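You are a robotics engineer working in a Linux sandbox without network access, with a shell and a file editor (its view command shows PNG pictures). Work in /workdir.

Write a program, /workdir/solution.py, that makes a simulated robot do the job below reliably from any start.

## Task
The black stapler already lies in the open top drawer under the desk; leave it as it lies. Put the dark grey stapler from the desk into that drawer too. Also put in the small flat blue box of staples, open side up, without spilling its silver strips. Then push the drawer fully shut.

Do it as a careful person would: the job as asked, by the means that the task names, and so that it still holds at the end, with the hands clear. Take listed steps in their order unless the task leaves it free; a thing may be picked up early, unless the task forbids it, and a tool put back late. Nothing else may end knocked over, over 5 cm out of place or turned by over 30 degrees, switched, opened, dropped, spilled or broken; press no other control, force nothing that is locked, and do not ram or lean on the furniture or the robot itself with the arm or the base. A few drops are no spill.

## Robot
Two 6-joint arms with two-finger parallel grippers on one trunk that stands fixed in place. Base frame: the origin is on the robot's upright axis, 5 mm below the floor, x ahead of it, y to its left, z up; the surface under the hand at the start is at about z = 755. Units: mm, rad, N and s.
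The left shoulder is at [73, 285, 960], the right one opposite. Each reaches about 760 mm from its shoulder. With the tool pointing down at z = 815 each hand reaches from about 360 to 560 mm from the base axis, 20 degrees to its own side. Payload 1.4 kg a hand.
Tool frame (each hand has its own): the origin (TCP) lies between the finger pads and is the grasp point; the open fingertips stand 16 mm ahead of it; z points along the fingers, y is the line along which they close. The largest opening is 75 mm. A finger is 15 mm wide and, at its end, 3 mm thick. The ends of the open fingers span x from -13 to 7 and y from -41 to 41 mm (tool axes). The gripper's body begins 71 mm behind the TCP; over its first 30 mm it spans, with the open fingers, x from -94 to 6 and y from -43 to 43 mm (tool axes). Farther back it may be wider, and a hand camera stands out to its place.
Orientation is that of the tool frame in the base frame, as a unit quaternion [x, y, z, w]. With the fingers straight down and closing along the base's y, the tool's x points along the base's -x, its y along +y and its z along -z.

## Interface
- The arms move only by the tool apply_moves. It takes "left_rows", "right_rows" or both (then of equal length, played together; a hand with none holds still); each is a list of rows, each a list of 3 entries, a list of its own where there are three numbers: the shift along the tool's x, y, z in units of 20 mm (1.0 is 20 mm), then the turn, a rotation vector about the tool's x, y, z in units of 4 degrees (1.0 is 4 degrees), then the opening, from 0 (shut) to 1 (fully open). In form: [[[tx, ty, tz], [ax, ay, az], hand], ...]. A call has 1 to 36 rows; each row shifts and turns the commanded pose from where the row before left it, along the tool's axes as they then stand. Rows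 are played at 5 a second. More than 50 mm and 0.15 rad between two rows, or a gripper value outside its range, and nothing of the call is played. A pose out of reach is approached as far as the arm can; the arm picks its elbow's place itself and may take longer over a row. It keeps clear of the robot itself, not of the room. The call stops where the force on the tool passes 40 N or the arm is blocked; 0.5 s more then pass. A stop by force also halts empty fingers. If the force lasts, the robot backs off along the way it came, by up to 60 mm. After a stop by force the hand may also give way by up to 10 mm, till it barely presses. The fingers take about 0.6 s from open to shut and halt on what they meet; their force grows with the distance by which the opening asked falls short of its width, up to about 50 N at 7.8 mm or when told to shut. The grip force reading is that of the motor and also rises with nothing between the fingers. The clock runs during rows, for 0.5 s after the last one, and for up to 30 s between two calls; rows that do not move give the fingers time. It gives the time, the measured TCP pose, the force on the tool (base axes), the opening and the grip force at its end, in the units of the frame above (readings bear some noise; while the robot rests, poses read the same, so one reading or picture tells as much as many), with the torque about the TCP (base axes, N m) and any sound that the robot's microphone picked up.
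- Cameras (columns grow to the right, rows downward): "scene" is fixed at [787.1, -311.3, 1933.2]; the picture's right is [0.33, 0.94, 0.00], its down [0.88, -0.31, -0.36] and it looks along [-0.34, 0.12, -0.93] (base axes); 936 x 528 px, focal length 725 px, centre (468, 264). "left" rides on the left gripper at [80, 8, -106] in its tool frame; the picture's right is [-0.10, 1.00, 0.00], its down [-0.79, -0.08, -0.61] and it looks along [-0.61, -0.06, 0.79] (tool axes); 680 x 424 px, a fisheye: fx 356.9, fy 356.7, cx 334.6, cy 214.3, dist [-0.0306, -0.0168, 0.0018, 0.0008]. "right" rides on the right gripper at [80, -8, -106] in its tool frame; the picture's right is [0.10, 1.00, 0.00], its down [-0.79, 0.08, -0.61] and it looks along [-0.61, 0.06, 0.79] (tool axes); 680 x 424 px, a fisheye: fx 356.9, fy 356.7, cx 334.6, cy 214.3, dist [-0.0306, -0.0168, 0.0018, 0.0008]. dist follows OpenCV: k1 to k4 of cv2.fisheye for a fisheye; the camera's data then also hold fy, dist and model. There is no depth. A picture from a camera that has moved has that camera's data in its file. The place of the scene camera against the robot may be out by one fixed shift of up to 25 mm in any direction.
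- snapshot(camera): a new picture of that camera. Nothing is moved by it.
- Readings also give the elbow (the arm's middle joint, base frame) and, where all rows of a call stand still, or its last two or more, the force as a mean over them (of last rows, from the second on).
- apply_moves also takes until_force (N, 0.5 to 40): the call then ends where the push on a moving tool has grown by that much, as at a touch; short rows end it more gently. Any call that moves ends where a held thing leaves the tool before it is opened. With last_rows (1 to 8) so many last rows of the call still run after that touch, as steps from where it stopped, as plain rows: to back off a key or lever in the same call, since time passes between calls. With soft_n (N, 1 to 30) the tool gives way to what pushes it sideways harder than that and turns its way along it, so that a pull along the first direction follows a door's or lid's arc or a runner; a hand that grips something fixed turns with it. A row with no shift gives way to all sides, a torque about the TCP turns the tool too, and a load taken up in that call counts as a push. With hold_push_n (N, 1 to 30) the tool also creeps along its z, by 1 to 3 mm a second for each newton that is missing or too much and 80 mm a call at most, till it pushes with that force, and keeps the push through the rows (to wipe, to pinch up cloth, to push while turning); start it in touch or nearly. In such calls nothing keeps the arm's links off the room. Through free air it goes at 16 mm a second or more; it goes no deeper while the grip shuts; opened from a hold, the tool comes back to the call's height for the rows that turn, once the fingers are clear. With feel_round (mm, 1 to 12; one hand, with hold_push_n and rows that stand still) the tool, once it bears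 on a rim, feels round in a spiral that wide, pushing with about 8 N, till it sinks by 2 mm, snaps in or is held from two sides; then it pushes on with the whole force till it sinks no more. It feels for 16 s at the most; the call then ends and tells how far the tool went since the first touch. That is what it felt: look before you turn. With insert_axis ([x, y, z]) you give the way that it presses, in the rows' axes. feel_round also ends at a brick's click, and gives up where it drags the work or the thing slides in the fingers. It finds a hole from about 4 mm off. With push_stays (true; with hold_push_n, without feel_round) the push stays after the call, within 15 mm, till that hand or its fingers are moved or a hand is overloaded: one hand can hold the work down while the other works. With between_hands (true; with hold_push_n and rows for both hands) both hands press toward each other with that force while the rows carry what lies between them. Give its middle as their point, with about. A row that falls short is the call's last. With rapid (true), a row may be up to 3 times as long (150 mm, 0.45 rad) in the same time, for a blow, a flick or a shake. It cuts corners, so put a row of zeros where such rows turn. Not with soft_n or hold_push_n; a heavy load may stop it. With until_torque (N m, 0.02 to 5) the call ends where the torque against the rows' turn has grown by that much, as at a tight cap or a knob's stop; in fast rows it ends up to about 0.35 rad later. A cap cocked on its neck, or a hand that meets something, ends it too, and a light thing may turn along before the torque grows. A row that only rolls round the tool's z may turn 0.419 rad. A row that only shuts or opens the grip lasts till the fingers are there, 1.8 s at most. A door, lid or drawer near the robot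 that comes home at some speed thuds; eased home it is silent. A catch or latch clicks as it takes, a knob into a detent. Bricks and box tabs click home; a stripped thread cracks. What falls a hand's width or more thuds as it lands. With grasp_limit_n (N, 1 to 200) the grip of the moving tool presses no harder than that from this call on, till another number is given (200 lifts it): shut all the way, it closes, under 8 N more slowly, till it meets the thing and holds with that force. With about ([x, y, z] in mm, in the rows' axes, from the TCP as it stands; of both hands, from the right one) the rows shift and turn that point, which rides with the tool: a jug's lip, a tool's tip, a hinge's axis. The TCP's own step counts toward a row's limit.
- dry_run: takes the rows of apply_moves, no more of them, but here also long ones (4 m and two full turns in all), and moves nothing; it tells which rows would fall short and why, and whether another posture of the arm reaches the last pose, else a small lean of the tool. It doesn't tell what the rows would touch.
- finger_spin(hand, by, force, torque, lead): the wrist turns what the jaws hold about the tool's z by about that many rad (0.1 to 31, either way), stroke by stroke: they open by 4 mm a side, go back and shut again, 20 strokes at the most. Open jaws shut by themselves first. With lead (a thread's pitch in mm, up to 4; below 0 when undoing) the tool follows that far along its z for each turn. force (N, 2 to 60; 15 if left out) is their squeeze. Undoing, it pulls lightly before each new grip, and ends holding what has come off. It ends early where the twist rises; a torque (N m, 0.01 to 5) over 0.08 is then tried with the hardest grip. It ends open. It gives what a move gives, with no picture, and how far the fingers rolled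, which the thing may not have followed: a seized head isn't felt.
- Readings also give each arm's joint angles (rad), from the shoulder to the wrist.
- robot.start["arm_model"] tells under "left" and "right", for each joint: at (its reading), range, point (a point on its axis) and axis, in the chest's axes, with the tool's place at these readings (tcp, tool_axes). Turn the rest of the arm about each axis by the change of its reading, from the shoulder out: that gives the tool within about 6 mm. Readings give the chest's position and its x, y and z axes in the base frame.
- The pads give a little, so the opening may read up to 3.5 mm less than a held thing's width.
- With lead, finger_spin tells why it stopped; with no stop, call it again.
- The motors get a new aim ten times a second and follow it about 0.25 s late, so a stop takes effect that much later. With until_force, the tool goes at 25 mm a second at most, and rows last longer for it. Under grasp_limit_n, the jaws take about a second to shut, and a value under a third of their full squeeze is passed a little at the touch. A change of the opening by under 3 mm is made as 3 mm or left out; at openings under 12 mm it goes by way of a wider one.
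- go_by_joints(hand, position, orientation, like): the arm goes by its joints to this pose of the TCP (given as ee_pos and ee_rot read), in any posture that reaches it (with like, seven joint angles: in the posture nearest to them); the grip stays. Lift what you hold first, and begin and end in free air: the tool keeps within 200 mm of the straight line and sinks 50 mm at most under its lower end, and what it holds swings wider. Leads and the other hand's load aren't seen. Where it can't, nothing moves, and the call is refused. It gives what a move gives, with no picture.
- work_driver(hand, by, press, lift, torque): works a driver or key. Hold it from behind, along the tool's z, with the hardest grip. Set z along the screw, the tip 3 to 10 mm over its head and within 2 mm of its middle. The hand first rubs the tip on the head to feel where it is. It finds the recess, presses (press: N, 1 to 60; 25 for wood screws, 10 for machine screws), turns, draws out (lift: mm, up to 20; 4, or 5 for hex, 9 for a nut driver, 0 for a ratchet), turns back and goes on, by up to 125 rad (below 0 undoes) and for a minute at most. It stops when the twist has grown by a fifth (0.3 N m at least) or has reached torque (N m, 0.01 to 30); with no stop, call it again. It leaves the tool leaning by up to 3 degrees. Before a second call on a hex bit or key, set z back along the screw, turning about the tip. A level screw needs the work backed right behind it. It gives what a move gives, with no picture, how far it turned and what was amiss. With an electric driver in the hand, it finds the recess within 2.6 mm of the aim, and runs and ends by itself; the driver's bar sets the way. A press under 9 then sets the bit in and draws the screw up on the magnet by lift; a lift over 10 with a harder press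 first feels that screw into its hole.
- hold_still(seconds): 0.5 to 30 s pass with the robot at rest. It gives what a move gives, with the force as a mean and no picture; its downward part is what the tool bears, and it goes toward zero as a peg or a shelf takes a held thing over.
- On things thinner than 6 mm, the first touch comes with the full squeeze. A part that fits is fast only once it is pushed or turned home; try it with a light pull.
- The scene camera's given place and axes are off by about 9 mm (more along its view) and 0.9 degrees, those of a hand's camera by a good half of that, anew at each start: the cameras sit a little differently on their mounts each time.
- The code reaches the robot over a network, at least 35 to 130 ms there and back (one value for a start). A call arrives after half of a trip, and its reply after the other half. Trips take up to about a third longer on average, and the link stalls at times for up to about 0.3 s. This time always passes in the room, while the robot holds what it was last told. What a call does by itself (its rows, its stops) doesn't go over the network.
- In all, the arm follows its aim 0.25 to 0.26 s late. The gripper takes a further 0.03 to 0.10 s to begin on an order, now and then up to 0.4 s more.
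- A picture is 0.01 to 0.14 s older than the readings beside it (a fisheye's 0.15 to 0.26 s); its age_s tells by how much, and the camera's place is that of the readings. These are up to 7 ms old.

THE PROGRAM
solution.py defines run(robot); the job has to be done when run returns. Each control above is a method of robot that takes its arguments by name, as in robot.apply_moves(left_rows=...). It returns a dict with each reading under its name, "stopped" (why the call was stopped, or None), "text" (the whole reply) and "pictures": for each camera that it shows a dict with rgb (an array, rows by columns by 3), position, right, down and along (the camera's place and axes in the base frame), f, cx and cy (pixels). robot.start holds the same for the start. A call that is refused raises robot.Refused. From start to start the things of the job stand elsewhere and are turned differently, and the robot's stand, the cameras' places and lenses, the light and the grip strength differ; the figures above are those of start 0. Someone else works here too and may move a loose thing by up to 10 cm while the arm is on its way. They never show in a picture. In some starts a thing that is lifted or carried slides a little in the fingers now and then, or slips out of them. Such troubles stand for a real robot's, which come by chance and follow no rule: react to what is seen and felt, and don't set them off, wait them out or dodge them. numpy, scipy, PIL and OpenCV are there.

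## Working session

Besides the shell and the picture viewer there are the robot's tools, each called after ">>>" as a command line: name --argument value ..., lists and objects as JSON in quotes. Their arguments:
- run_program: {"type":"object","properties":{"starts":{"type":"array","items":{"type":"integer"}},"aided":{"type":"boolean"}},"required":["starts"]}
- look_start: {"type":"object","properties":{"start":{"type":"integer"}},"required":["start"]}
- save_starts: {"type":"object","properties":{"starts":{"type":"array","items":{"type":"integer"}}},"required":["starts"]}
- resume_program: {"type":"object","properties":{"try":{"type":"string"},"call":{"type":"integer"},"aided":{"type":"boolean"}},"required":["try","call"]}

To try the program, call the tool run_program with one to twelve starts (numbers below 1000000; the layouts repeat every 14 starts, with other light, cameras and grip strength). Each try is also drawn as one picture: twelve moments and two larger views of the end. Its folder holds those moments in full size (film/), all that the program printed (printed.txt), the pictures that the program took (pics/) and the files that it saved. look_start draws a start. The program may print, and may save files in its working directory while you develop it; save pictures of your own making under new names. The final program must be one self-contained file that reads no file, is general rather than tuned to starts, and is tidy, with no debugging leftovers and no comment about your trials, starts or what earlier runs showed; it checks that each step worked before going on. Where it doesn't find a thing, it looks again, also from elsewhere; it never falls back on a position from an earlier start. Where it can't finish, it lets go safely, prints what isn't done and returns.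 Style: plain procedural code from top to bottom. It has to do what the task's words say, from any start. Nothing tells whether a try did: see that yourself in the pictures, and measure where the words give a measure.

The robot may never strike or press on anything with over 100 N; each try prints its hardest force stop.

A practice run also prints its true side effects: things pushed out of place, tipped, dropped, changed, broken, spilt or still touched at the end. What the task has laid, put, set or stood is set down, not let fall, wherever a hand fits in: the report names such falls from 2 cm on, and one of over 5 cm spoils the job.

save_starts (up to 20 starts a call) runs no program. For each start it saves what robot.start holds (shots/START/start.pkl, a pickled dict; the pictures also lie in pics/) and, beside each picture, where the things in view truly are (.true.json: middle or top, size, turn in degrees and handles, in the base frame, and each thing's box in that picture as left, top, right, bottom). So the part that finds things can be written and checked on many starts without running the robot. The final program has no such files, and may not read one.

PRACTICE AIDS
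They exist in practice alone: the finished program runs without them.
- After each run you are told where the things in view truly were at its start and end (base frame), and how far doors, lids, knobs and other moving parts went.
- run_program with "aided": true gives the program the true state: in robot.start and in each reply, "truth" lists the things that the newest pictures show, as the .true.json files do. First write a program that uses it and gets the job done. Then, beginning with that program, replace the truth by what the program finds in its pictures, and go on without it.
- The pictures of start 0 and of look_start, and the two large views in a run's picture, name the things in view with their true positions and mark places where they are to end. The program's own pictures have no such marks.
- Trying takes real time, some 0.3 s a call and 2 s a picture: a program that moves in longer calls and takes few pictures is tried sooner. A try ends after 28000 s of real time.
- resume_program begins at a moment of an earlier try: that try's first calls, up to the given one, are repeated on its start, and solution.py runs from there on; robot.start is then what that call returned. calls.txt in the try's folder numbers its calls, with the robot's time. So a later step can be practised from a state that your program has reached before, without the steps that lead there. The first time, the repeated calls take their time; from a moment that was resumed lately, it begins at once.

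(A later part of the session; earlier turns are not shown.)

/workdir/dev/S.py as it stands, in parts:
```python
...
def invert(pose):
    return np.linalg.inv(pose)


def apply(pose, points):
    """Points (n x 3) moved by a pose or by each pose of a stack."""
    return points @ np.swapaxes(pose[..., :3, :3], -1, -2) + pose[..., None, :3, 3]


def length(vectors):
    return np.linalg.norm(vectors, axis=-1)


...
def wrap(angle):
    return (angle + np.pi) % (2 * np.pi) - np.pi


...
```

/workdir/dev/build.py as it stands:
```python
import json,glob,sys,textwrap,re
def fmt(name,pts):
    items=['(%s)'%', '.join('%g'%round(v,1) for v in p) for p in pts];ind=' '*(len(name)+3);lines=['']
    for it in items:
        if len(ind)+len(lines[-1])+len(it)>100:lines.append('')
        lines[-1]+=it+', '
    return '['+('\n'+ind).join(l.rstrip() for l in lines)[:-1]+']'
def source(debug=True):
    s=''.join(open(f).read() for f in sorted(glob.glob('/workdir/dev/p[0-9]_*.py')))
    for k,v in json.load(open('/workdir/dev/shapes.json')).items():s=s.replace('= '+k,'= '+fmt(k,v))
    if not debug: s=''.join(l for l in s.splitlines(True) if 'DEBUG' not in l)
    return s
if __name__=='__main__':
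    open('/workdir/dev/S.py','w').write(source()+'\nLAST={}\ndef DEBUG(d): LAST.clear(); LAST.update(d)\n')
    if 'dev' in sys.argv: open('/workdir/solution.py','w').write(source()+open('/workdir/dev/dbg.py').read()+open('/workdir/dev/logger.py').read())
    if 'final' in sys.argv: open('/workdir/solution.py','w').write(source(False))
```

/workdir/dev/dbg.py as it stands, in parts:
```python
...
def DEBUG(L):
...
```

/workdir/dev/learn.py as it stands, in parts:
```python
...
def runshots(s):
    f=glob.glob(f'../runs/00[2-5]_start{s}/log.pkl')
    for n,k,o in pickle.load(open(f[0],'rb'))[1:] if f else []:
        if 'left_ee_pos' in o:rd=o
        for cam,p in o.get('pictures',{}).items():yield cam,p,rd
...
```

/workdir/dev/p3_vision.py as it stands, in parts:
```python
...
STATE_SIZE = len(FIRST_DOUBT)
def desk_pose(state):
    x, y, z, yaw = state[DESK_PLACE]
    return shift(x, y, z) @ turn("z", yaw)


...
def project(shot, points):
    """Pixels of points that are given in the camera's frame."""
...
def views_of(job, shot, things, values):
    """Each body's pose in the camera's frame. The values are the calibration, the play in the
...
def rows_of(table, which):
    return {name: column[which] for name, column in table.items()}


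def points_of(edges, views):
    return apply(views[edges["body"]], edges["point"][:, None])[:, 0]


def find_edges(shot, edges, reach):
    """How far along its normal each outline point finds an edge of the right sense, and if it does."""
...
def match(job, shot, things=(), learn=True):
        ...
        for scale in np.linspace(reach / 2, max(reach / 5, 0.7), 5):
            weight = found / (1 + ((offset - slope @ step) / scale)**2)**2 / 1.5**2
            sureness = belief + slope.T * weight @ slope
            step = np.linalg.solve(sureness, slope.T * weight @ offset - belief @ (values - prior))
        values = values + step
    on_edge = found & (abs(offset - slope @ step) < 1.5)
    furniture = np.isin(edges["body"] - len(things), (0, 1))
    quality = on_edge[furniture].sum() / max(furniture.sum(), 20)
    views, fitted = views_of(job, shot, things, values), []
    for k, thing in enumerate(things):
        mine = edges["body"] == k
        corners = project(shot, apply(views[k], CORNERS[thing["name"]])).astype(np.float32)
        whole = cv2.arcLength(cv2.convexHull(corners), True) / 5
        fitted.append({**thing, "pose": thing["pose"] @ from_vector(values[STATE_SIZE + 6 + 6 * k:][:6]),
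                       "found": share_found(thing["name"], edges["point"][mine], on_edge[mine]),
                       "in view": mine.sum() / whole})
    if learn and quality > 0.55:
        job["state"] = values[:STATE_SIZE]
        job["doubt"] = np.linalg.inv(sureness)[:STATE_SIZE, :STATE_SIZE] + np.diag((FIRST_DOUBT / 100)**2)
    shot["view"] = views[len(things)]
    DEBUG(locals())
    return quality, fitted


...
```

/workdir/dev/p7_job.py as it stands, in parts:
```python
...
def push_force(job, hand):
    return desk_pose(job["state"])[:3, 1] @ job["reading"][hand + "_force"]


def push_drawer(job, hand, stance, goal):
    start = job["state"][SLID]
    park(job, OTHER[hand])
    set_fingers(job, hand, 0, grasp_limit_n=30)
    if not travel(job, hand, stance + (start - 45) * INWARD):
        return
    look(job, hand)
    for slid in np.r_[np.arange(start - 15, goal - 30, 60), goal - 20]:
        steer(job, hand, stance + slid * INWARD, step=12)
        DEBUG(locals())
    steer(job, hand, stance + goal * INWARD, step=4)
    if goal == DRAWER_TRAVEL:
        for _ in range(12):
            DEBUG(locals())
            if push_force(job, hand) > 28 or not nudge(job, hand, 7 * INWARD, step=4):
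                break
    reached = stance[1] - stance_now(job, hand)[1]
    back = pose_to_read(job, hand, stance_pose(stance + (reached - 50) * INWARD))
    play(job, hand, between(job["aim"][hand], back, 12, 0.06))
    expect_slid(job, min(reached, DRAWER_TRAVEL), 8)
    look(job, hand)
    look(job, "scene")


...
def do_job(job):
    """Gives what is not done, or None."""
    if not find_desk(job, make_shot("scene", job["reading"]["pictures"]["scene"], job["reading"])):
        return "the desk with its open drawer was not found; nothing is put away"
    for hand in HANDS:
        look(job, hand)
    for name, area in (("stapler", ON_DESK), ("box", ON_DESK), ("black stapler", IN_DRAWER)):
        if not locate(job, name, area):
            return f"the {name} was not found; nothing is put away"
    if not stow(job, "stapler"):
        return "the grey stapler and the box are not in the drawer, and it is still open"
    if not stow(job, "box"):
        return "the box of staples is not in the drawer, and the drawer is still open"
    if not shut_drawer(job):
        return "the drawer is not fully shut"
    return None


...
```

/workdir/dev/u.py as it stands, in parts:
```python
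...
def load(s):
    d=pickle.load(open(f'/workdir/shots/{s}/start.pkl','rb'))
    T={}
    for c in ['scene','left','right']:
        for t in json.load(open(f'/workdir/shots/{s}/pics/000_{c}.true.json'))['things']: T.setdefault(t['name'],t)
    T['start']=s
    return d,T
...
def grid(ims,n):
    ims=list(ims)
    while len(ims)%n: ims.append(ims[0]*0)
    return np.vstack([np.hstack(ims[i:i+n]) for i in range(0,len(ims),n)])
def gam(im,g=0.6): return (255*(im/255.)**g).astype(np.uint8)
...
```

>>> run_program --starts '[3]' --aided true

```text
start 3: the program ran to its end; ended at 205 s after 114 calls; force stops 0; side effects: none; picture: runs/008_start3/film.png
truly, at the start (base frame, mm): grey stapler middle [286.0, -376.0, 773.0], turned -11.0 degrees; top desk drawer top [534.0, -81.0, 478.0], turned 179.0 degrees; staple box middle [440.0, -345.0, 764.0], turned 179.0 degrees; top drawer middle [535.0, -67.0, 504.0], slid to 341.0 (shut 0.0, open 350.0); grey stapler lever middle [288.0, -369.0, 801.0], turned to -0.0 degrees (shut 0.0, open 10.0); grey stapler tray middle [289.0, -365.0, 784.0], slid to 0.2 (shut 0.0, open 82.0); staple strip middle [414.0, -346.0, 764.0], turned -178.0 degrees; staple strip middle [440.0, -346.0, 764.0], turned 179.0 degrees; staple strip middle [466.0, -345.0, 764.0], turned 176.0 degrees; drawer key middle [385.0, 105.0, 587.0], turned to 0.0 degrees (shut 0.0, open 90.0)
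truly, at the end (base frame, mm): top drawer middle [528.0, -408.0, 504.0], slid to -0.0 (shut 0.0, open 350.0); drawer key middle [377.0, -236.0, 587.0], turned to 0.0 degrees (shut 0.0, open 90.0); desk lamp middle [119.0, -863.0, 985.0], turned -91.0 degrees
truly, parts that move: top drawer slides from 0 (shut) to 350 (open) mm: 341 at the start, -0 to 341 on the way, -0 at the end; grey stapler lever turns from 0 (shut) to 10 (open) degrees: -0 at the start, -0 to -0 on the way, -0 at the end; grey stapler tray slides from 0 (shut) to 82 (open) mm: 0.2 at the start, 0.2 to 0.2 on the way, 0.2 at the end; drawer key turns from 0 (shut) to 90 (open) degrees: 0 at the start, 0 to 0 on the way, 0 at the end; black stapler lever turns from 0 (shut) to 12 (open) degrees: -0 at the start, -0 to -0 on the way, -0 at the end; black stapler magazine turns from 0 (shut) to 8 (open) degrees: 0 at the start, 0 to 0 on the way, 0 at the end; black stapler tray slides from 0 (shut) to 82 (open) mm: 0.2 at the start, 0.2 to 0.2 on the way, 0.2 at the end; middle drawer slides from 0 (shut) to 350 (open) mm: 0 at the start, 0 to 0 on the way, 0 at the end
Done: both things are in the drawer and it is shut. | cpu 39 s
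```

```bash
cd /workdir; cat runs/008_start3/out.txt | cut -c1-190
```

```text
1 look right q 0.94 slid -0.0 []
2 look left q 0.81 slid -0.1 []
3 look scene q 0.99 slid -0.1 []
3  search stapler scene [([-241.0, -302.0, 280.0], '1.00 1.05'), ([-241.0, -303.0, 280.0], '0.84 1.08')]
4 look scene q 0.99 slid -0.1 []
4  search box scene [([-88.0, -266.0, 280.0], '1.00 0.83'), ([-88.0, -266.0, 280.0], '1.00 0.79')]
5 look scene q 0.99 slid -0.1 []
5  search black stapler scene [([72.0, -15.0, -0.0], '0.47 1.44'), ([74.0, -19.0, 0.0], '0.46 1.57')]
5 PLAN stapler False ('right', 15, [24.0, -0.0, 21.0, 180.0, 0.0, 0.0], [-81.6, -68.9, 21.0, -0.0, 0.0, 0.0])
6 travel left [-259.8, 513.5, 482.8, 29.9, 5.7, 0.0] err [0.8, 1.2, 1.0, 0.0, 0.1, 0.1] gap 75.0 F [-0.9, -1.8, -0.5]
7 travel right [-236.7, -278.1, 404.0, -99.6, -0.0, 0.0] err [2.0, -1.0, 0.9, -0.7, 0.4, 0.2] gap 65.9 F [3.0, -0.9, 1.8]
8 look right q 0.20 slid -0.1 [('stapler', [0.0, 3.0, 0.0, -0.0, -0.0, -0.6], '0.77 1.34')]
10 look right q 0.05 slid -0.1 [('stapler', [0.5, 3.7, 0.0, -0.0, -0.0, -0.4], '0.69 1.30')]
10  search stapler right [([-245.0, -301.0, 280.0], '0.69 1.30'), ([-244.0, -301.0, 280.0], '0.69 1.30')]
12 look scene q 0.99 slid -0.1 []
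12  search stapler scene [([-240.0, -302.0, 280.0], '0.90 0.69'), ([-239.0, -302.0, 280.0], '0.69 0.76')]
12 PLAN stapler False ('right', 15, [24.0, -0.0, 21.0, 180.0, 0.0, 0.0], [-81.6, -68.9, 21.0, -0.0, 0.0, 0.0])
13 travel right [-236.2, -278.3, 404.0, -100.0, -0.0, 0.0] err [-0.8, -0.0, -2.2, 0.3, 0.1, -0.2] gap 65.9 F [-1.2, -1.4, 2.7]
14 look right q 0.20 slid -0.1 [('stapler', [1.6, 3.4, 0.0, -0.0, 0.0, -0.1], '0.73 1.35')]
14  search stapler right [([-243.0, -300.0, 280.0], '0.73 1.35'), ([-244.0, -301.0, 280.0], '0.72 1.35')]
16 look right q 0.00 slid -0.1 [('stapler', [1.6, 4.4, 0.0, -0.0, -0.0, -0.0], '0.77 1.26')]
18 look right q 0.00 slid -0.1 [('stapler', [1.7, 4.9, 0.0, -0.0, -0.0, 0.1], '0.69 1.21')]
18  search stapler right [([-245.0, -299.0, 280.0], '0.69 1.21'), ([-246.0, -299.0, 280.0], '0.68 1.21')]
20 look scene q 0.99 slid -0.1 []
20  search stapler scene [([-243.0, -301.0, 280.0], '0.81 0.64'), ([-239.0, -303.0, 280.0], '0.70 0.73')]
20 PLAN stapler False ('right', 15, [24.0, -0.0, 21.0, 180.0, 0.0, 0.0], [-81.6, -68.9, 21.0, -0.0, 0.0, 0.0])
21 travel right [-237.4, -278.0, 404.0, -102.8, -0.0, 0.0] err [0.4, -1.6, -2.7, -0.6, 0.0, -0.3] gap 65.9 F [0.0, 0.6, 1.3]
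22 look right q 0.15 slid -0.1 [('stapler', [0.1, 1.5, 0.0, 0.0, -0.0, 2.3], '0.76 1.34')]
24 look right q 0.00 slid -0.1 [('stapler', [0.6, 2.7, 0.0, -0.0, 0.0, 2.5], '0.75 1.24')]
26 look right q 0.00 slid -0.1 [('stapler', [0.7, 2.9, 0.0, -0.0, -0.0, 2.6], '0.68 1.21')]
26  search stapler right [([-245.0, -296.0, 280.0], '0.76 1.19'), ([-246.0, -301.0, 280.0], '0.72 1.21')]
29 take right [-242.4, -272.8, 301.4, -100.0, 0.0, 0.2] err [0.6, 0.4, 0.0, -0.1, 0.1, 0.1] gap 40.5 F [0.7, -1.6, 2.3]
32 travel right [-81.6, -68.9, 148.8, -0.0, 0.0, 0.0] err [1.8, 1.5, -1.3, 0.3, -0.0, 0.2] gap 40.5 F [-2.1, -0.3, 0.9]
33 look right q 0.75 slid -0.2 [('stapler', [-2.9, 0.3, -0.3, 0.2, 0.6, -1.0], '0.52 0.94')]
35 look right q 0.80 slid -0.2 [('stapler', [-2.1, 0.5, -0.3, 0.2, 0.4, -0.7], '0.46 0.94')]
37 look right q 0.84 slid -0.3 [('stapler', [-1.6, 0.5, -0.2, -0.0, 0.3, -0.6], '0.33 0.96')]
43 touch_down right [-81.6, -68.9, 21.0, -0.0, 0.0, 0.0] err [-1.7, -0.2, 1.8, -0.0, 0.1, 0.2] gap 40.3 F [7.8, 2.0, -4.0]
47 look right q 0.93 slid -0.3 [('stapler', [-9.2, 3.2, 0.1, 0.0, -0.0, -0.5], '0.49 1.37')]
47 PLAN box False ('right', 2, [0.0, 0.0, 16.0, -0.0, 12.0, 0.0], [-57.6, 41.1, 16.0, 90.0, 12.0, 0.0])
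48 travel right [-87.9, -266.3, 360.0, 0.3, 12.0, 0.0] err [3.2, -0.5, 3.1, 0.1, 0.9, 0.0] gap 75.0 F [1.9, 1.4, -2.9]
49 look right q 0.85 slid -0.3 [('box', [-1.2, 0.4, 0.1, 0.0, 0.0, -0.4], '1.00 0.99')]
52 look right q 0.88 slid -0.2 [('box', [-1.7, 0.8, 0.0, 0.0, 0.1, -0.5], '1.00 0.99')]
54 look right q 0.88 slid -0.2 [('box', [-2.0, 1.0, -0.0, 0.0, 0.1, -0.5], '1.00 0.99')]
59 touch_down right [-90.9, -265.4, 295.8, -0.2, 11.7, -0.1] err [1.5, 0.2, 1.1, 0.1, 0.2, -0.1] gap 75.0 F [-1.0, 0.3, 3.6]
60 take right [-90.9, -265.4, 295.8, -0.2, 11.7, -0.1] err [0.7, 1.3, 0.8, 0.2, 0.2, 0.0] gap 64.9 F [0.8, 0.2, 3.5]
62 travel right [-57.6, 41.1, 143.8, 90.0, 12.0, 0.0] err [2.1, 2.0, -4.7, 0.9, 0.1, 0.3] gap 64.9 F [-2.7, -1.8, 2.1]
63 look right q 0.64 slid -0.2 [('box', [3.6, 0.5, -3.4, 0.3, -3.2, 0.4], '0.67 0.99')]
65 look right q 0.65 slid -0.2 [('box', [3.4, 0.3, -3.1, 0.2, -3.0, 0.4], '0.64 0.99')]
67 look right q 0.63 slid -0.1 [('box', [4.4, 0.9, -2.5, 0.3, -3.0, 0.5], '0.62 0.99')]
73 touch_down right [-57.6, 41.1, 16.0, 90.0, 12.0, 0.0] err [-2.3, 4.1, 2.5, -0.0, -0.2, 0.2] gap 64.7 F [5.5, 4.1, -1.4]
77 look right q 0.68 slid -0.1 [('box', [-3.4, 12.2, -0.0, 0.0, 0.0, -0.9], '0.43 0.74')]
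77 PUSH left [-55.0, 238.0, 64.0, -60.0, 50.0, 0.0] 279.94349835284817 risk 5
78 travel right [-239.6, -366.5, 483.4, -27.3, 5.7, 0.0] err [1.3, -0.4, 0.1, -0.7, 0.3, -0.2] gap 74.8 F [-3.3, 3.8, -3.2]
80 travel left [-55.0, 283.1, 64.0, -60.0, 50.0, 0.0] err [-0.7, -4.3, -4.9, -0.6, -0.0, -0.5] gap 0.0 F [-0.8, 0.6, 5.0]
81 look left q 0.94 slid -0.1 []
82  push [1.1, -13.1, -0.1, 0.7, -0.5, 0.1] F 0.6
83  push [0.5, 37.9, 1.7, -1.0, 1.1, 0.5] F 3.8
84  push [0.9, 105.1, 2.6, -0.0, 0.4, -0.2] F 4.7
85  push [0.7, 162.0, 1.8, -0.1, 0.3, -0.2] F 5.4
86  push [0.8, 223.0, 1.9, 0.0, 0.6, 0.1] F 6.9
87  push [1.7, 259.6, 2.6, 0.2, 0.5, 0.5] F 6.4
90 look left q 0.85 slid 278.4 []
91 look scene q 0.98 slid 280.6 []
91 PUSH right [-15.0, 238.0, 64.0, -50.0, 50.0, 0.0] 341.0 risk 4
92 travel left [-262.4, 513.7, 483.8, 30.2, 5.7, 0.0] err [2.3, 1.2, 0.2, 0.1, -0.3, 0.1] gap 0.0 F [-2.4, -2.3, -1.8]
94 travel right [-15.0, 2.4, 64.0, -50.0, 50.0, 0.0] err [-1.9, -0.7, -4.8, 0.2, 0.5, -0.4] gap 0.0 F [2.9, 1.8, -1.3]
95 look right q 0.30 slid 280.6 []
96  push [7.6, 266.8, 10.0, 0.0, 0.0, 0.8] F 4.2
97  push [5.4, 308.7, 2.4, -1.5, 1.7, -0.5] F 7.3
  [call 98] heard click
98  push [-0.5, 341.7, 1.1, -0.1, 0.2, -0.1] F 5.1
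99  push [-0.7, 341.6, 0.9, -0.7, 0.5, -0.5] F 6.0
100  push [-0.6, 342.0, 0.9, -1.2, 1.0, -0.9] F 7.2
101  push [0.2, 343.2, 1.8, -2.0, 1.2, -1.0] F 8.6
102  push [-0.2, 343.8, 1.1, -2.6, 1.9, -1.4] F 10.6
103  push [-0.3, 344.1, 1.2, -3.2, 2.7, -1.8] F 11.8
104  push [-1.0, 344.3, 1.5, -4.0, 3.3, -2.4] F 13.9
105  push [-0.2, 344.9, 1.9, -4.8, 4.0, -2.8] F 14.6
106  push [-1.3, 344.9, 1.7, -5.6, 4.5, -3.5] F 16.5
107  push [-1.6, 345.0, 1.9, -6.2, 5.3, -4.0] F 16.7
108  push [-2.4, 345.6, 1.6, -7.1, 6.2, -4.7] F 18.4
109  push [-2.6, 345.2, 1.3, -7.8, 6.7, -5.1] F 19.6
112 look right q 0.61 slid 340.1 []
113 look scene q 1.00 slid 342.0 []
114 travel right [-237.7, -366.1, 483.6, -27.0, 5.7, 0.0] err [0.7, -0.9, -0.5, 0.1, -0.1, 0.2] gap 0.0 F [-1.6, 2.5, -2.2]
Done: both things are in the drawer and it is shut.
```

View /workdir/runs/008_start3/film.png

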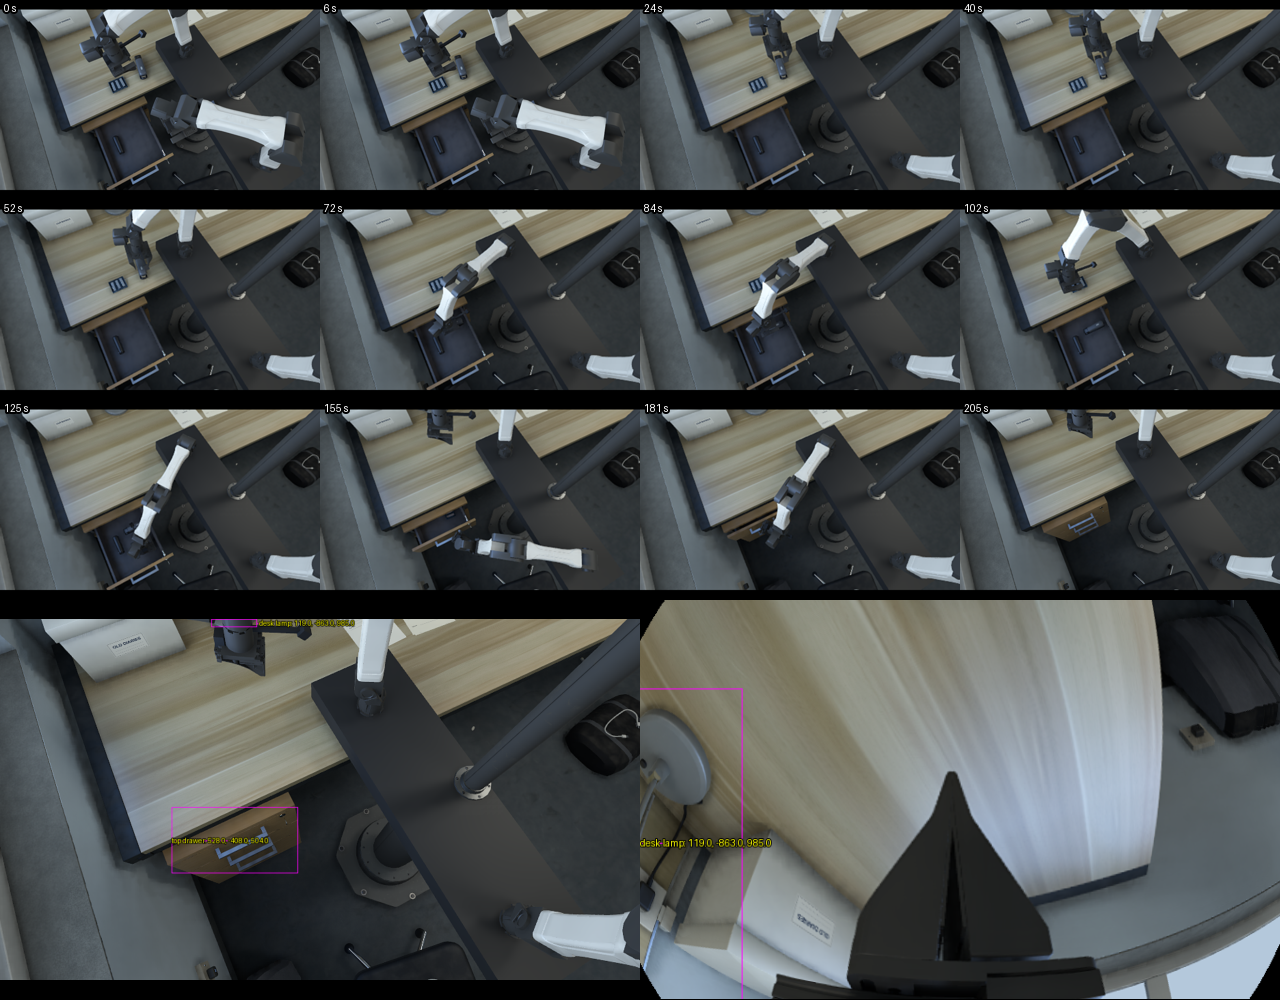

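```bash
cd /workdir/dev; python3 - <<'E'
s=open('p3_vision.py').read()
s=s.replace('''    views, fitted = views_of(job, shot, things, values), []
    for k, thing in enumerate(things):
        mine = edges["body"] == k
''','''    views, fitted = views_of(job, shot, things, values), []
    edges["pixel"] = project(shot, points_of(edges, views))
    for k, thing in enumerate(things):
        mine = edges["body"] == k
        slack = max(1.5, 1.8 * shot["focal"][0] / length(views[k][:3, 3]))
        offset, found = find_edges(shot, rows_of(edges, mine), slack + 1.5)
        on_edge[mine] = found & (abs(offset) < slack)
''')
open('p3_vision.py','w').write(s)
s=open('p7_job.py').read()
s=s.replace('''        for _ in range(12):
            DEBUG(locals())
            if push_force(job, hand) > 28 or''','''        for _ in range(18):
            DEBUG(locals())
            if "click" in str(job["reading"].get("heard")) or push_force(job, hand) > 28 or''')
open('p7_job.py','w').write(s)
s=open('dbg.py').read()
s+='''    if f == "match": _M[0] = (L["edges"]["pixel"], L["on_edge"], L["prior"][:STATE_SIZE], L["doubt"][:STATE_SIZE, :STATE_SIZE])
    if f == "look":
        _R.log[-1][2]["dbg"] = {"overlay": _M[0][:2], "state": _M[0][2], "doubt": _M[0][3], "things": L["things"], "fitted": L["fitted"], "known": dict(job["things"])}
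        _truth(job)
_M = [None]; _seen = {}
def _truth(job):
    T = _R.log[-1][2].get("truth") or []
    if isinstance(T, dict): T = T.get("things", [])
    for t in T:
        if t["name"] in ("grey stapler", "staple box", "black stapler"):
            v = np.r_[apply(invert(desk_pose(job["state"])), np.array([t["centre"]]))[0], np.degrees(wrap(np.radians(t["yaw"] + (0 if "box" in t["name"] else 90)) - job["state"][3])), t["tilt"]]
            if abs(v - _seen.get(t["name"], 1e9)).max() > 3: _seen[t["name"]] = v; print("     TRUE", t["name"], v.round().tolist())
'''
open('dbg.py','w').write(s)
E
cat > show.py <<'E'
from u import *
import sys,glob
# show.py run call call ... (negative call: no overlay)
ims=[]
for a in sys.argv[1:]:
    if '_' in a:L=pickle.load(open(glob.glob('../runs/'+a.replace('_','_start')+'/log.pkl')[0],'rb'));continue
    o=L[abs(int(a))][2];im=gam(list(o['pictures'].values())[0]['rgb'][...,::-1],.7).copy()
    if int(a)>0:
        for u,ok in zip(*o['dbg']['overlay']):cv2.circle(im,tuple(u.round().astype(int).tolist()),1,(0,255,0) if ok else (0,0,255),-1)
    ims.append(cv2.putText(cv2.resize(im,(680,424)),a,(5,20),0,.6,(0,255,255),2))
cv2.imwrite('v.png',grid(ims,2))
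E
cat > sm.sh <<'E'
#!/bin/bash
# short view of runs
for d in /workdir/runs/$1_start*; do echo "== $(basename $d)"; grep -E "${2:-PLAN|PUSH|stopped|heard|slipped|lacks|settle|Not done|Error|refused|take}" $d/out.txt | cut -c1-${3:-150}; done
E
chmod +x sm.sh; python3 build.py dev
```

```text
(no output)
```

>>> run_program --starts '[0,1,2,4,5,6,12,13]' --aided true

```text
start 0: the program ran to its end; ended at 146 s after 86 calls; force stops 0; side effects: none; picture: runs/009_start0/film.png
truly, at the start (base frame, mm): grey stapler middle [236.0, -370.0, 771.0], turned 89.0 degrees; top desk drawer top [525.0, -103.0, 475.0], turned 175.0 degrees; staple box middle [415.0, -361.0, 762.0], turned 175.0 degrees; top drawer middle [527.0, -90.0, 502.0], slid to 341.0 (shut 0.0, open 350.0); grey stapler lever middle [228.0, -370.0, 799.0], turned to -0.0 degrees (shut 0.0, open 10.0); grey stapler magazine middle [240.0, -370.0, 787.0], turned to 0.0 degrees (shut 0.0, open 6.0); grey stapler tray middle [225.0, -370.0, 782.0], slid to 0.2 (shut 0.0, open 82.0); staple strip middle [389.0, -361.0, 762.0], turned 178.0 degrees; staple strip middle [415.0, -362.0, 762.0], turned 175.0 degrees; staple strip middle [441.0, -363.0, 762.0], turned 172.0 degrees; drawer key middle [388.0, 91.0, 585.0], turned to 0.0 degrees (shut 0.0, open 90.0)
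truly, at the end (base frame, mm): top drawer middle [498.0, -430.0, 502.0], slid to -0.0 (shut 0.0, open 350.0); drawer key middle [359.0, -248.0, 585.0], turned to 0.0 degrees (shut 0.0, open 90.0)
truly, parts that move: top drawer slides from 0 (shut) to 350 (open) mm: 341 at the start, -0 to 341 on the way, -0 at the end; grey stapler lever turns from 0 (shut) to 10 (open) degrees: -0 at the start, -0 to 1.7 on the way, -0 at the end; grey stapler magazine turns from 0 (shut) to 6 (open) degrees: 0 at the start, 0 to 1.7 on the way, 0 at the end; grey stapler tray slides from 0 (shut) to 82 (open) mm: 0.2 at the start, 0.2 to 0.2 on the way, 0.2 at the end; drawer key turns from 0 (shut) to 90 (open) degrees: 0 at the start, 0 to 0 on the way, 0 at the end; black stapler lever turns from 0 (shut) to 12 (open) degrees: -0 at the start, -0 to -0 on the way, -0 at the end; middle drawer slides from 0 (shut) to 350 (open) mm: 0 at the start, 0 to 0 on the way, 0 at the end; lock bar slides from 0 (shut) to 6 (open) mm: -0 at the start, -0 to -0 on the way, -0 at the end
Done: both things are in the drawer and it is shut. | cpu 19 s

start 1: the program ran to its end; ended at 149 s after 85 calls; force stops 0; side effects: none; picture: runs/009_start1/film.png
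truly, at the start (base frame, mm): grey stapler middle [278.0, -373.0, 761.0], turned 93.0 degrees; top desk drawer top [518.0, -62.0, 465.0], turned 176.0 degrees; staple box middle [411.0, -320.0, 752.0], turned 176.0 degrees; top drawer middle [520.0, -48.0, 492.0], slid to 341.0 (shut 0.0, open 350.0); grey stapler lever middle [271.0, -373.0, 789.0], turned to -0.0 degrees (shut 0.0, open 10.0); grey stapler magazine middle [282.0, -372.0, 776.0], turned to 0.0 degrees (shut 0.0, open 6.0); grey stapler tray middle [267.0, -373.0, 772.0], slid to 0.2 (shut 0.0, open 82.0); grey stapler release button middle [348.0, -369.0, 760.0], slid to -0.0 (shut 0.0, open 3.0); staple strip middle [385.0, -320.0, 752.0], turned 179.0 degrees; staple strip middle [411.0, -321.0, 752.0], turned 176.0 degrees; staple strip middle [437.0, -322.0, 752.0], turned 173.0 degrees; drawer key middle [379.0, 132.0, 574.0], turned to 0.0 degrees (shut 0.0, open 90.0)
truly, at the end (base frame, mm): top drawer middle [495.0, -388.0, 492.0], slid to -0.0 (shut 0.0, open 350.0); desk lamp middle [63.0, -821.0, 973.0], turned -94.0 degrees
truly, parts that move: top drawer slides from 0 (shut) to 350 (open) mm: 341 at the start, -0 to 341 on the way, -0 at the end; grey stapler lever turns from 0 (shut) to 10 (open) degrees: -0 at the start, -0 to 0.6 on the way, -0 at the end; grey stapler magazine turns from 0 (shut) to 6 (open) degrees: 0 at the start, 0 to 0.7 on the way, 0 at the end; grey stapler tray slides from 0 (shut) to 82 (open) mm: 0.2 at the start, 0.2 to 0.2 on the way, 0.2 at the end; grey stapler release button slides from 0 (shut) to 3 (open) mm: -0 at the start, -0 to -0 on the way, -0 at the end; drawer key turns from 0 (shut) to 90 (open) degrees: 0 at the start, 0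 to 0 on the way, 0 at the end; black stapler lever turns from 0 (shut) to 12 (open) degrees: -0 at the start, -0 to -0 on the way, -0 at the end; black stapler tray slides from 0 (shut) to 82 (open) mm: 0.2 at the start, 0.2 to 0.2 on the way, 0.2 at the end
Done: both things are in the drawer and it is shut. | cpu 21 s

start 2: the program ran to its end; ended at 145 s after 80 calls; force stops 0; side effects: none; picture: runs/009_start2/film.png
truly, at the start (base frame, mm): grey stapler middle [297.0, -283.0, 767.0], turned 39.0 degrees; top desk drawer top [489.0, -16.0, 471.0], turned -176.0 degrees; staple box middle [418.0, -287.0, 758.0], turned -176.0 degrees; top drawer middle [489.0, -3.0, 498.0], slid to 341.0 (shut 0.0, open 350.0); grey stapler lever middle [292.0, -277.0, 795.0], turned to -0.0 degrees (shut 0.0, open 10.0); grey stapler tray middle [290.0, -274.0, 778.0], slid to 0.2 (shut 0.0, open 82.0); staple strip middle [392.0, -291.0, 758.0], turned -173.0 degrees; staple strip middle [418.0, -288.0, 758.0], turned -176.0 degrees; staple strip middle [444.0, -286.0, 758.0], turned -179.0 degrees; drawer key middle [325.0, 156.0, 580.0], turned to 0.0 degrees (shut 0.0, open 90.0)
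truly, at the end (base frame, mm): top drawer middle [510.0, -343.0, 498.0], slid to -0.0 (shut 0.0, open 350.0); desk lamp middle [141.0, -831.0, 979.0], turned -86.0 degrees
truly, parts that move: top drawer slides from 0 (shut) to 350 (open) mm: 341 at the start, -0 to 341 on the way, -0 at the end; grey stapler lever turns from 0 (shut) to 10 (open) degrees: -0 at the start, -0 to -0 on the way, -0 at the end; grey stapler tray slides from 0 (shut) to 82 (open) mm: 0.2 at the start, 0 to 0.2 on the way, 0 at the end; drawer key turns from 0 (shut) to 90 (open) degrees: 0 at the start, 0 to 0 on the way, 0 at the end; black stapler lever turns from 0 (shut) to 12 (open) degrees: -0 at the start, -0 to -0 on the way, -0 at the end; black stapler tray slides from 0 (shut) to 82 (open) mm: 0.2 at the start, 0.2 to 0.2 on the way, 0.2 at the end; black stapler magazine turns from 0 (shut) to 8 (open) degrees: 0 at the start, 0 to 0 on the way, 0 at the end; middle drawer slides from 0 (shut) to 350 (open) mm: 0 at the start, 0 to 0 on the way, 0 at the end
Done: both things are in the drawer and it is shut. | cpu 30 s

start 4: the program ran to its end; ended at 95 s after 45 calls; force stops 0; side effects: none; picture: runs/009_start4/film.png
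truly, at the start (base frame, mm): grey stapler middle [297.0, -256.0, 765.0], turned -8.0 degrees; top desk drawer top [502.0, 41.0, 469.0], turned -176.0 degrees; staple box middle [431.0, -230.0, 756.0], turned -176.0 degrees; top drawer middle [503.0, 55.0, 495.0], slid to 341.0 (shut 0.0, open 350.0); grey stapler lever middle [298.0, -248.0, 792.0], turned to -0.0 degrees (shut 0.0, open 10.0); grey stapler tray middle [299.0, -244.0, 775.0], slid to 0.2 (shut 0.0, open 82.0); staple strip middle [405.0, -233.0, 756.0], turned -173.0 degrees; staple strip middle [431.0, -231.0, 756.0], turned -176.0 degrees; staple strip middle [457.0, -228.0, 756.0], turned -179.0 degrees; drawer key middle [339.0, 214.0, 578.0], turned to 0.0 degrees (shut 0.0, open 90.0)
truly, at the end (base frame, mm): grey stapler middle [498.0, 129.0, 489.0], turned -175.0 degrees; top desk drawer top [502.0, 41.0, 469.0], turned -176.0 degrees; staple box middle [431.0, -230.0, 756.0], turned -176.0 degrees; top drawer middle [503.0, 55.0, 495.0], slid to 341.0 (shut 0.0, open 350.0); staple strip middle [405.0, -233.0, 756.0], turned -173.0 degrees; staple strip middle [431.0, -231.0, 756.0], turned -176.0 degrees; staple strip middle [457.0, -228.0, 756.0], turned -179.0 degrees; desk lamp middle [155.0, -773.0, 976.0], turned -86.0 degrees; desk lamp switch middle [229.0, -815.0, 770.0], slid to -0.0 (shut 0.0, open 2.0); desk lamp plug middle [361.0, -875.0, 919.0], turned -176.0 degrees; white box lid middle [584.0, -761.0, 933.0], turned -176.0 degrees; desk lamp cord middle [355.0, -839.0, 792.0]; drawer key middle [339.0, 214.0, 578.0], turned to 0.0 degrees (shut 0.0, open 90.0)
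truly, parts that move: top drawer slides from 0 (shut) to 350 (open) mm: 341 at the start, 341 to 341 on the way, 341 at the end; grey stapler lever turns from 0 (shut) to 10 (open) degrees: -0 at the start, -0 to 0.2 on the way, -0 at the end; grey stapler tray slides from 0 (shut) to 82 (open) mm: 0.2 at the start, -0 to 0.2 on the way, -0 at the end; drawer key turns from 0 (shut) to 90 (open) degrees: 0 at the start, 0 to 0 on the way, 0 at the end; black stapler lever turns from 0 (shut) to 12 (open) degrees: -0 at the start, -0 to -0 on the way, -0 at the end; grey stapler magazine turns from 0 (shut) to 6 (open) degrees: 0 at the start, 0 to 0 on the way, 0 at the end; desk lamp switch slides from 0 (shut) to 2 (open) mm: -0 at the start, -0 to -0 on the way, -0 at the end; black stapler magazine turns from 0 (shut) to 8 (open) degrees: 0 at the start, 0 to 0 on the way, 0 at the end
Not done: the grey stapler and the box are not in the drawer, and it is still open. | cpu 40 s

start 5: the program ran to its end; ended at 151 s after 84 calls; force stops 0; side effects: none; picture: runs/009_start5/film.png
truly, at the start (base frame, mm): grey stapler middle [219.0, -373.0, 774.0], turned 172.0 degrees; top desk drawer top [463.0, 4.0, 478.0], turned -179.0 degrees; staple box middle [379.0, -263.0, 765.0], turned -179.0 degrees; top drawer middle [464.0, 18.0, 505.0], slid to 341.0 (shut 0.0, open 350.0); staple strip middle [353.0, -265.0, 765.0], turned -176.0 degrees; staple strip middle [379.0, -264.0, 765.0], turned -179.0 degrees; staple strip middle [405.0, -263.0, 765.0], turned 178.0 degrees; grey stapler release button middle [229.0, -304.0, 773.0], slid to -0.0 (shut 0.0, open 3.0); grey stapler lever middle [218.0, -380.0, 802.0], turned to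 -0.0 degrees (shut 0.0, open 10.0); drawer key middle [307.0, 184.0, 587.0], turned to 0.0 degrees (shut 0.0, open 90.0)
truly, at the end (base frame, mm): top drawer middle [469.0, -323.0, 505.0], slid to -0.0 (shut 0.0, open 350.0); desk lamp middle [78.0, -793.0, 986.0], turned -89.0 degrees; white box lid middle [508.0, -801.0, 942.0], turned -179.0 degrees; white storage box middle [508.0, -801.0, 858.0], turned -179.0 degrees
truly, parts that move: top drawer slides from 0 (shut) to 350 (open) mm: 341 at the start, -0 to 341 on the way, -0 at the end; grey stapler release button slides from 0 (shut) to 3 (open) mm: -0 at the start, -0 to -0 on the way, -0 at the end; grey stapler lever turns from 0 (shut) to 10 (open) degrees: -0 at the start, -0 to -0 on the way, -0 at the end; drawer key turns from 0 (shut) to 90 (open) degrees: 0 at the start, 0 to 0 on the way, 0 at the end; grey stapler tray slides from 0 (shut) to 82 (open) mm: 0.2 at the start, 0.2 to 0.2 on the way, 0.2 at the end; black stapler lever turns from 0 (shut) to 12 (open) degrees: -0 at the start, -0 to -0 on the way, -0 at the end; black stapler magazine turns from 0 (shut) to 8 (open) degrees: 0 at the start, 0 to 0 on the way, 0 at the end; black stapler tray slides from 0 (shut) to 82 (open) mm: 0.2 at the start, 0.2 to 0.2 on the way, 0.2 at the end
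Done: both things are in the drawer and it is shut. | cpu 32 s

start 6: the program ran to its end; ended at 213 s after 116 calls; force stops 0; side effects: none; picture: runs/009_start6/film.png
truly, at the start (base frame, mm): grey stapler middle [299.0, -267.0, 763.0], turned -171.0 degrees; top desk drawer top [534.0, 45.0, 467.0], turned -176.0 degrees; staple box middle [467.0, -227.0, 754.0], turned -176.0 degrees; top drawer middle [534.0, 59.0, 494.0], slid to 341.0 (shut 0.0, open 350.0); grey stapler lever middle [300.0, -275.0, 791.0], turned to -0.0 degrees (shut 0.0, open 10.0); grey stapler release button middle [288.0, -198.0, 762.0], slid to -0.0 (shut 0.0, open 3.0); staple strip middle [441.0, -231.0, 754.0], turned -173.0 degrees; staple strip middle [467.0, -228.0, 754.0], turned -176.0 degrees; staple strip middle [493.0, -225.0, 754.0], turned -179.0 degrees; drawer key middle [367.0, 215.0, 576.0], turned to 0.0 degrees (shut 0.0, open 90.0)
truly, at the end (base frame, mm): top drawer middle [561.0, -281.0, 494.0], slid to -0.0 (shut 0.0, open 350.0); desk lamp middle [199.0, -775.0, 975.0], turned -86.0 degrees; desk lamp switch middle [275.0, -816.0, 769.0], slid to -0.0 (shut 0.0, open 2.0); invoice top sheet middle [-79.0, -556.0, 748.0], its own corners [[-20.0, -442.0, 748.0], [-166.0, -461.0, 748.0], [-139.0, -669.0, 748.0], [8.0, -650.0, 748.0]], 100% lying open; invoice bottom sheet middle [-84.0, -553.0, 747.0], its own corners [[-27.0, -438.0, 747.0], [-173.0, -461.0, 747.0], [-140.0, -668.0, 747.0], [6.0, -645.0, 747.0]], 100% lying open; desk lamp plug middle [407.0, -874.0, 917.0], turned -176.0 degrees
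truly, parts that move: top drawer slides from 0 (shut) to 350 (open) mm: 341 at the start, -0 to 341 on the way, -0 at the end; grey stapler lever turns from 0 (shut) to 10 (open) degrees: -0 at the start, -0 to 3.8 on the way, -0 at the end; grey stapler release button slides from 0 (shut) to 3 (open) mm: -0 at the start, -0 to -0 on the way, -0 at the end; drawer key turns from 0 (shut) to 90 (open) degrees: 0 at the start, 0 to 0 on the way, 0 at the end; grey stapler tray slides from 0 (shut) to 82 (open) mm: 0.2 at the start, 0.2 to 0.2 on the way, 0.2 at the end; desk lamp switch slides from 0 (shut) to 2 (open) mm: -0 at the start, -0 to -0 on the way, -0 at the end; black stapler lever turns from 0 (shut) to 12 (open) degrees: -0 at the start, -0 to -0 on the way, -0 at the end; black stapler magazine turns from 0 (shut) to 8 (open) degrees: 0 at the start, 0 to 0 on the way, 0 at the end
Done: both things are in the drawer and it is shut. | cpu 44 s

start 12: the program ran to its end; ended at 290 s after 179 calls; force stops 0; side effects: none; picture: runs/009_start12/film.png
truly, at the start (base frame, mm): grey stapler middle [456.0, -211.0, 768.0], turned -141.0 degrees; top desk drawer top [458.0, 200.0, 472.0], turned -141.0 degrees; staple box middle [558.0, -61.0, 759.0], turned -141.0 degrees; top drawer middle [450.0, 211.0, 499.0], slid to 341.0 (shut 0.0, open 350.0); invoice top sheet middle [299.0, -643.0, 752.0], its own corners [[283.0, -516.0, 752.0], [173.0, -616.0, 752.0], [315.0, -771.0, 752.0], [424.0, -671.0, 752.0]], 100% lying open; invoice bottom sheet middle [294.0, -644.0, 752.0], its own corners [[274.0, -517.0, 752.0], [168.0, -619.0, 752.0], [313.0, -771.0, 752.0], [420.0, -668.0, 752.0]], 100% lying open; grey stapler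 lever middle [461.0, -217.0, 796.0], turned to -0.0 degrees (shut 0.0, open 10.0); grey stapler tray middle [464.0, -220.0, 779.0], slid to 0.2 (shut 0.0, open 82.0); grey stapler magazine middle [454.0, -209.0, 783.0], turned to 0.0 degrees (shut 0.0, open 6.0); desk lamp middle [653.0, -663.0, 980.0], turned -51.0 degrees; grey stapler release button middle [412.0, -157.0, 767.0], slid to -0.0 (shut 0.0, open 3.0); order form top sheet middle [149.0, -760.0, 752.0], its own corners [[148.0, -632.0, 752.0], [28.0, -717.0, 752.0], [149.0, -889.0, 752.0], [270.0, -803.0, 752.0]], 100% lying open; order form bottom sheet middle [144.0, -760.0, 752.0], its own corners [[140.0, -632.0, 752.0], [22.0, -721.0, 752.0], [148.0, -889.0, 752.0], [266.0, -800.0, 752.0]], 100% lying open; sticky notes middle [354.0, -837.0, 757.0], turned -149.0 degrees; drawer key middle [224.0, 244.0, 581.0], turned to 0.0 degrees (shut 0.0, open 90.0); pen pot middle [492.0, -886.0, 801.0], turned -141.0 degrees
truly, at the end (base frame, mm): top drawer middle [666.0, -52.0, 499.0], slid to -0.0 (shut 0.0, open 350.0); invoice top sheet middle [299.0, -643.0, 752.0], its own corners [[283.0, -516.0, 752.0], [173.0, -616.0, 752.0], [315.0, -771.0, 752.0], [424.0, -671.0, 752.0]], 100% lying open; invoice bottom sheet middle [294.0, -644.0, 752.0], its own corners [[274.0, -517.0, 752.0], [168.0, -619.0, 752.0], [313.0, -771.0, 752.0], [420.0, -668.0, 752.0]], 100% lying open; order form top sheet middle [149.0, -760.0, 752.0], its own corners [[148.0, -632.0, 752.0], [28.0, -717.0, 752.0], [149.0, -889.0, 752.0], [270.0, -803.0, 752.0]], 100% lying open; order form bottom sheet middle [144.0, -760.0, 752.0], its own corners [[140.0, -632.0, 752.0], [22.0, -721.0, 752.0], [148.0, -889.0, 752.0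], [266.0, -800.0, 752.0]], 100% lying open
truly, parts that move: top drawer slides from 0 (shut) to 350 (open) mm: 341 at the start, -0 to 341 on the way, -0 at the end; grey stapler lever turns from 0 (shut) to 10 (open) degrees: -0 at the start, -0 to -0 on the way, -0 at the end; grey stapler tray slides from 0 (shut) to 82 (open) mm: 0.2 at the start, 0.2 to 0.2 on the way, 0.2 at the end; grey stapler magazine turns from 0 (shut) to 6 (open) degrees: 0 at the start, 0 to 0 on the way, 0 at the end; grey stapler release button slides from 0 (shut) to 3 (open) mm: -0 at the start, -0 to -0 on the way, -0 at the end; drawer key turns from 0 (shut) to 90 (open) degrees: 0 at the start, 0 to 0 on the way, 0 at the end; black stapler lever turns from 0 (shut) to 12 (open) degrees: -0 at the start, -0 to -0 on the way, -0 at the end; black stapler magazine turns from 0 (shut) to 8 (open) degrees: 0 at the start, 0 to 0 on the way, 0 at the end
Done: both things are in the drawer and it is shut. | cpu 64 s

start 13: the program ran to its end; ended at 142 s after 80 calls; force stops 0; side effects: none; picture: runs/009_start13/film.png
truly, at the start (base frame, mm): grey stapler middle [228.0, -417.0, 769.0], turned 156.0 degrees; top desk drawer top [455.0, -47.0, 473.0], turned 177.0 degrees; staple box middle [352.0, -307.0, 760.0], turned 177.0 degrees; top drawer middle [456.0, -33.0, 500.0], slid to 341.0 (shut 0.0, open 350.0); grey stapler release button middle [257.0, -353.0, 769.0], slid to -0.0 (shut 0.0, open 3.0); grey stapler lever middle [225.0, -424.0, 797.0], turned to -0.0 degrees (shut 0.0, open 10.0); staple strip middle [326.0, -308.0, 760.0], turned 180.0 degrees; staple strip middle [352.0, -309.0, 760.0], turned 177.0 degrees; staple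 strip middle [378.0, -309.0, 760.0], turned 174.0 degrees; drawer key middle [311.0, 144.0, 582.0], turned to 0.0 degrees (shut 0.0, open 90.0)
truly, at the end (base frame, mm): top drawer middle [438.0, -373.0, 500.0], slid to -0.0 (shut 0.0, open 350.0); white box lid middle [443.0, -853.0, 937.0], turned 177.0 degrees; drawer key middle [293.0, -197.0, 582.0], turned to 0.0 degrees (shut 0.0, open 90.0)
truly, parts that move: top drawer slides from 0 (shut) to 350 (open) mm: 341 at the start, -0 to 345.6 on the way, -0 at the end; grey stapler release button slides from 0 (shut) to 3 (open) mm: -0 at the start, -0 to -0 on the way, -0 at the end; grey stapler lever turns from 0 (shut) to 10 (open) degrees: -0 at the start, -0 to 9.5 on the way, -0 at the end; drawer key turns from 0 (shut) to 90 (open) degrees: 0 at the start, 0 to 0 on the way, 0 at the end; grey stapler tray slides from 0 (shut) to 82 (open) mm: 0.2 at the start, 0.2 to 0.2 on the way, 0.2 at the end; black stapler lever turns from 0 (shut) to 12 (open) degrees: -0 at the start, -0 to -0 on the way, -0 at the end; middle drawer slides from 0 (shut) to 350 (open) mm: 0 at the start, 0 to 0 on the way, 0 at the end; lock bar slides from 0 (shut) to 6 (open) mm: -0 at the start, -0 to -0 on the way, -0 at the end
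Done: both things are in the drawer and it is shut. | cpu 21 s
```

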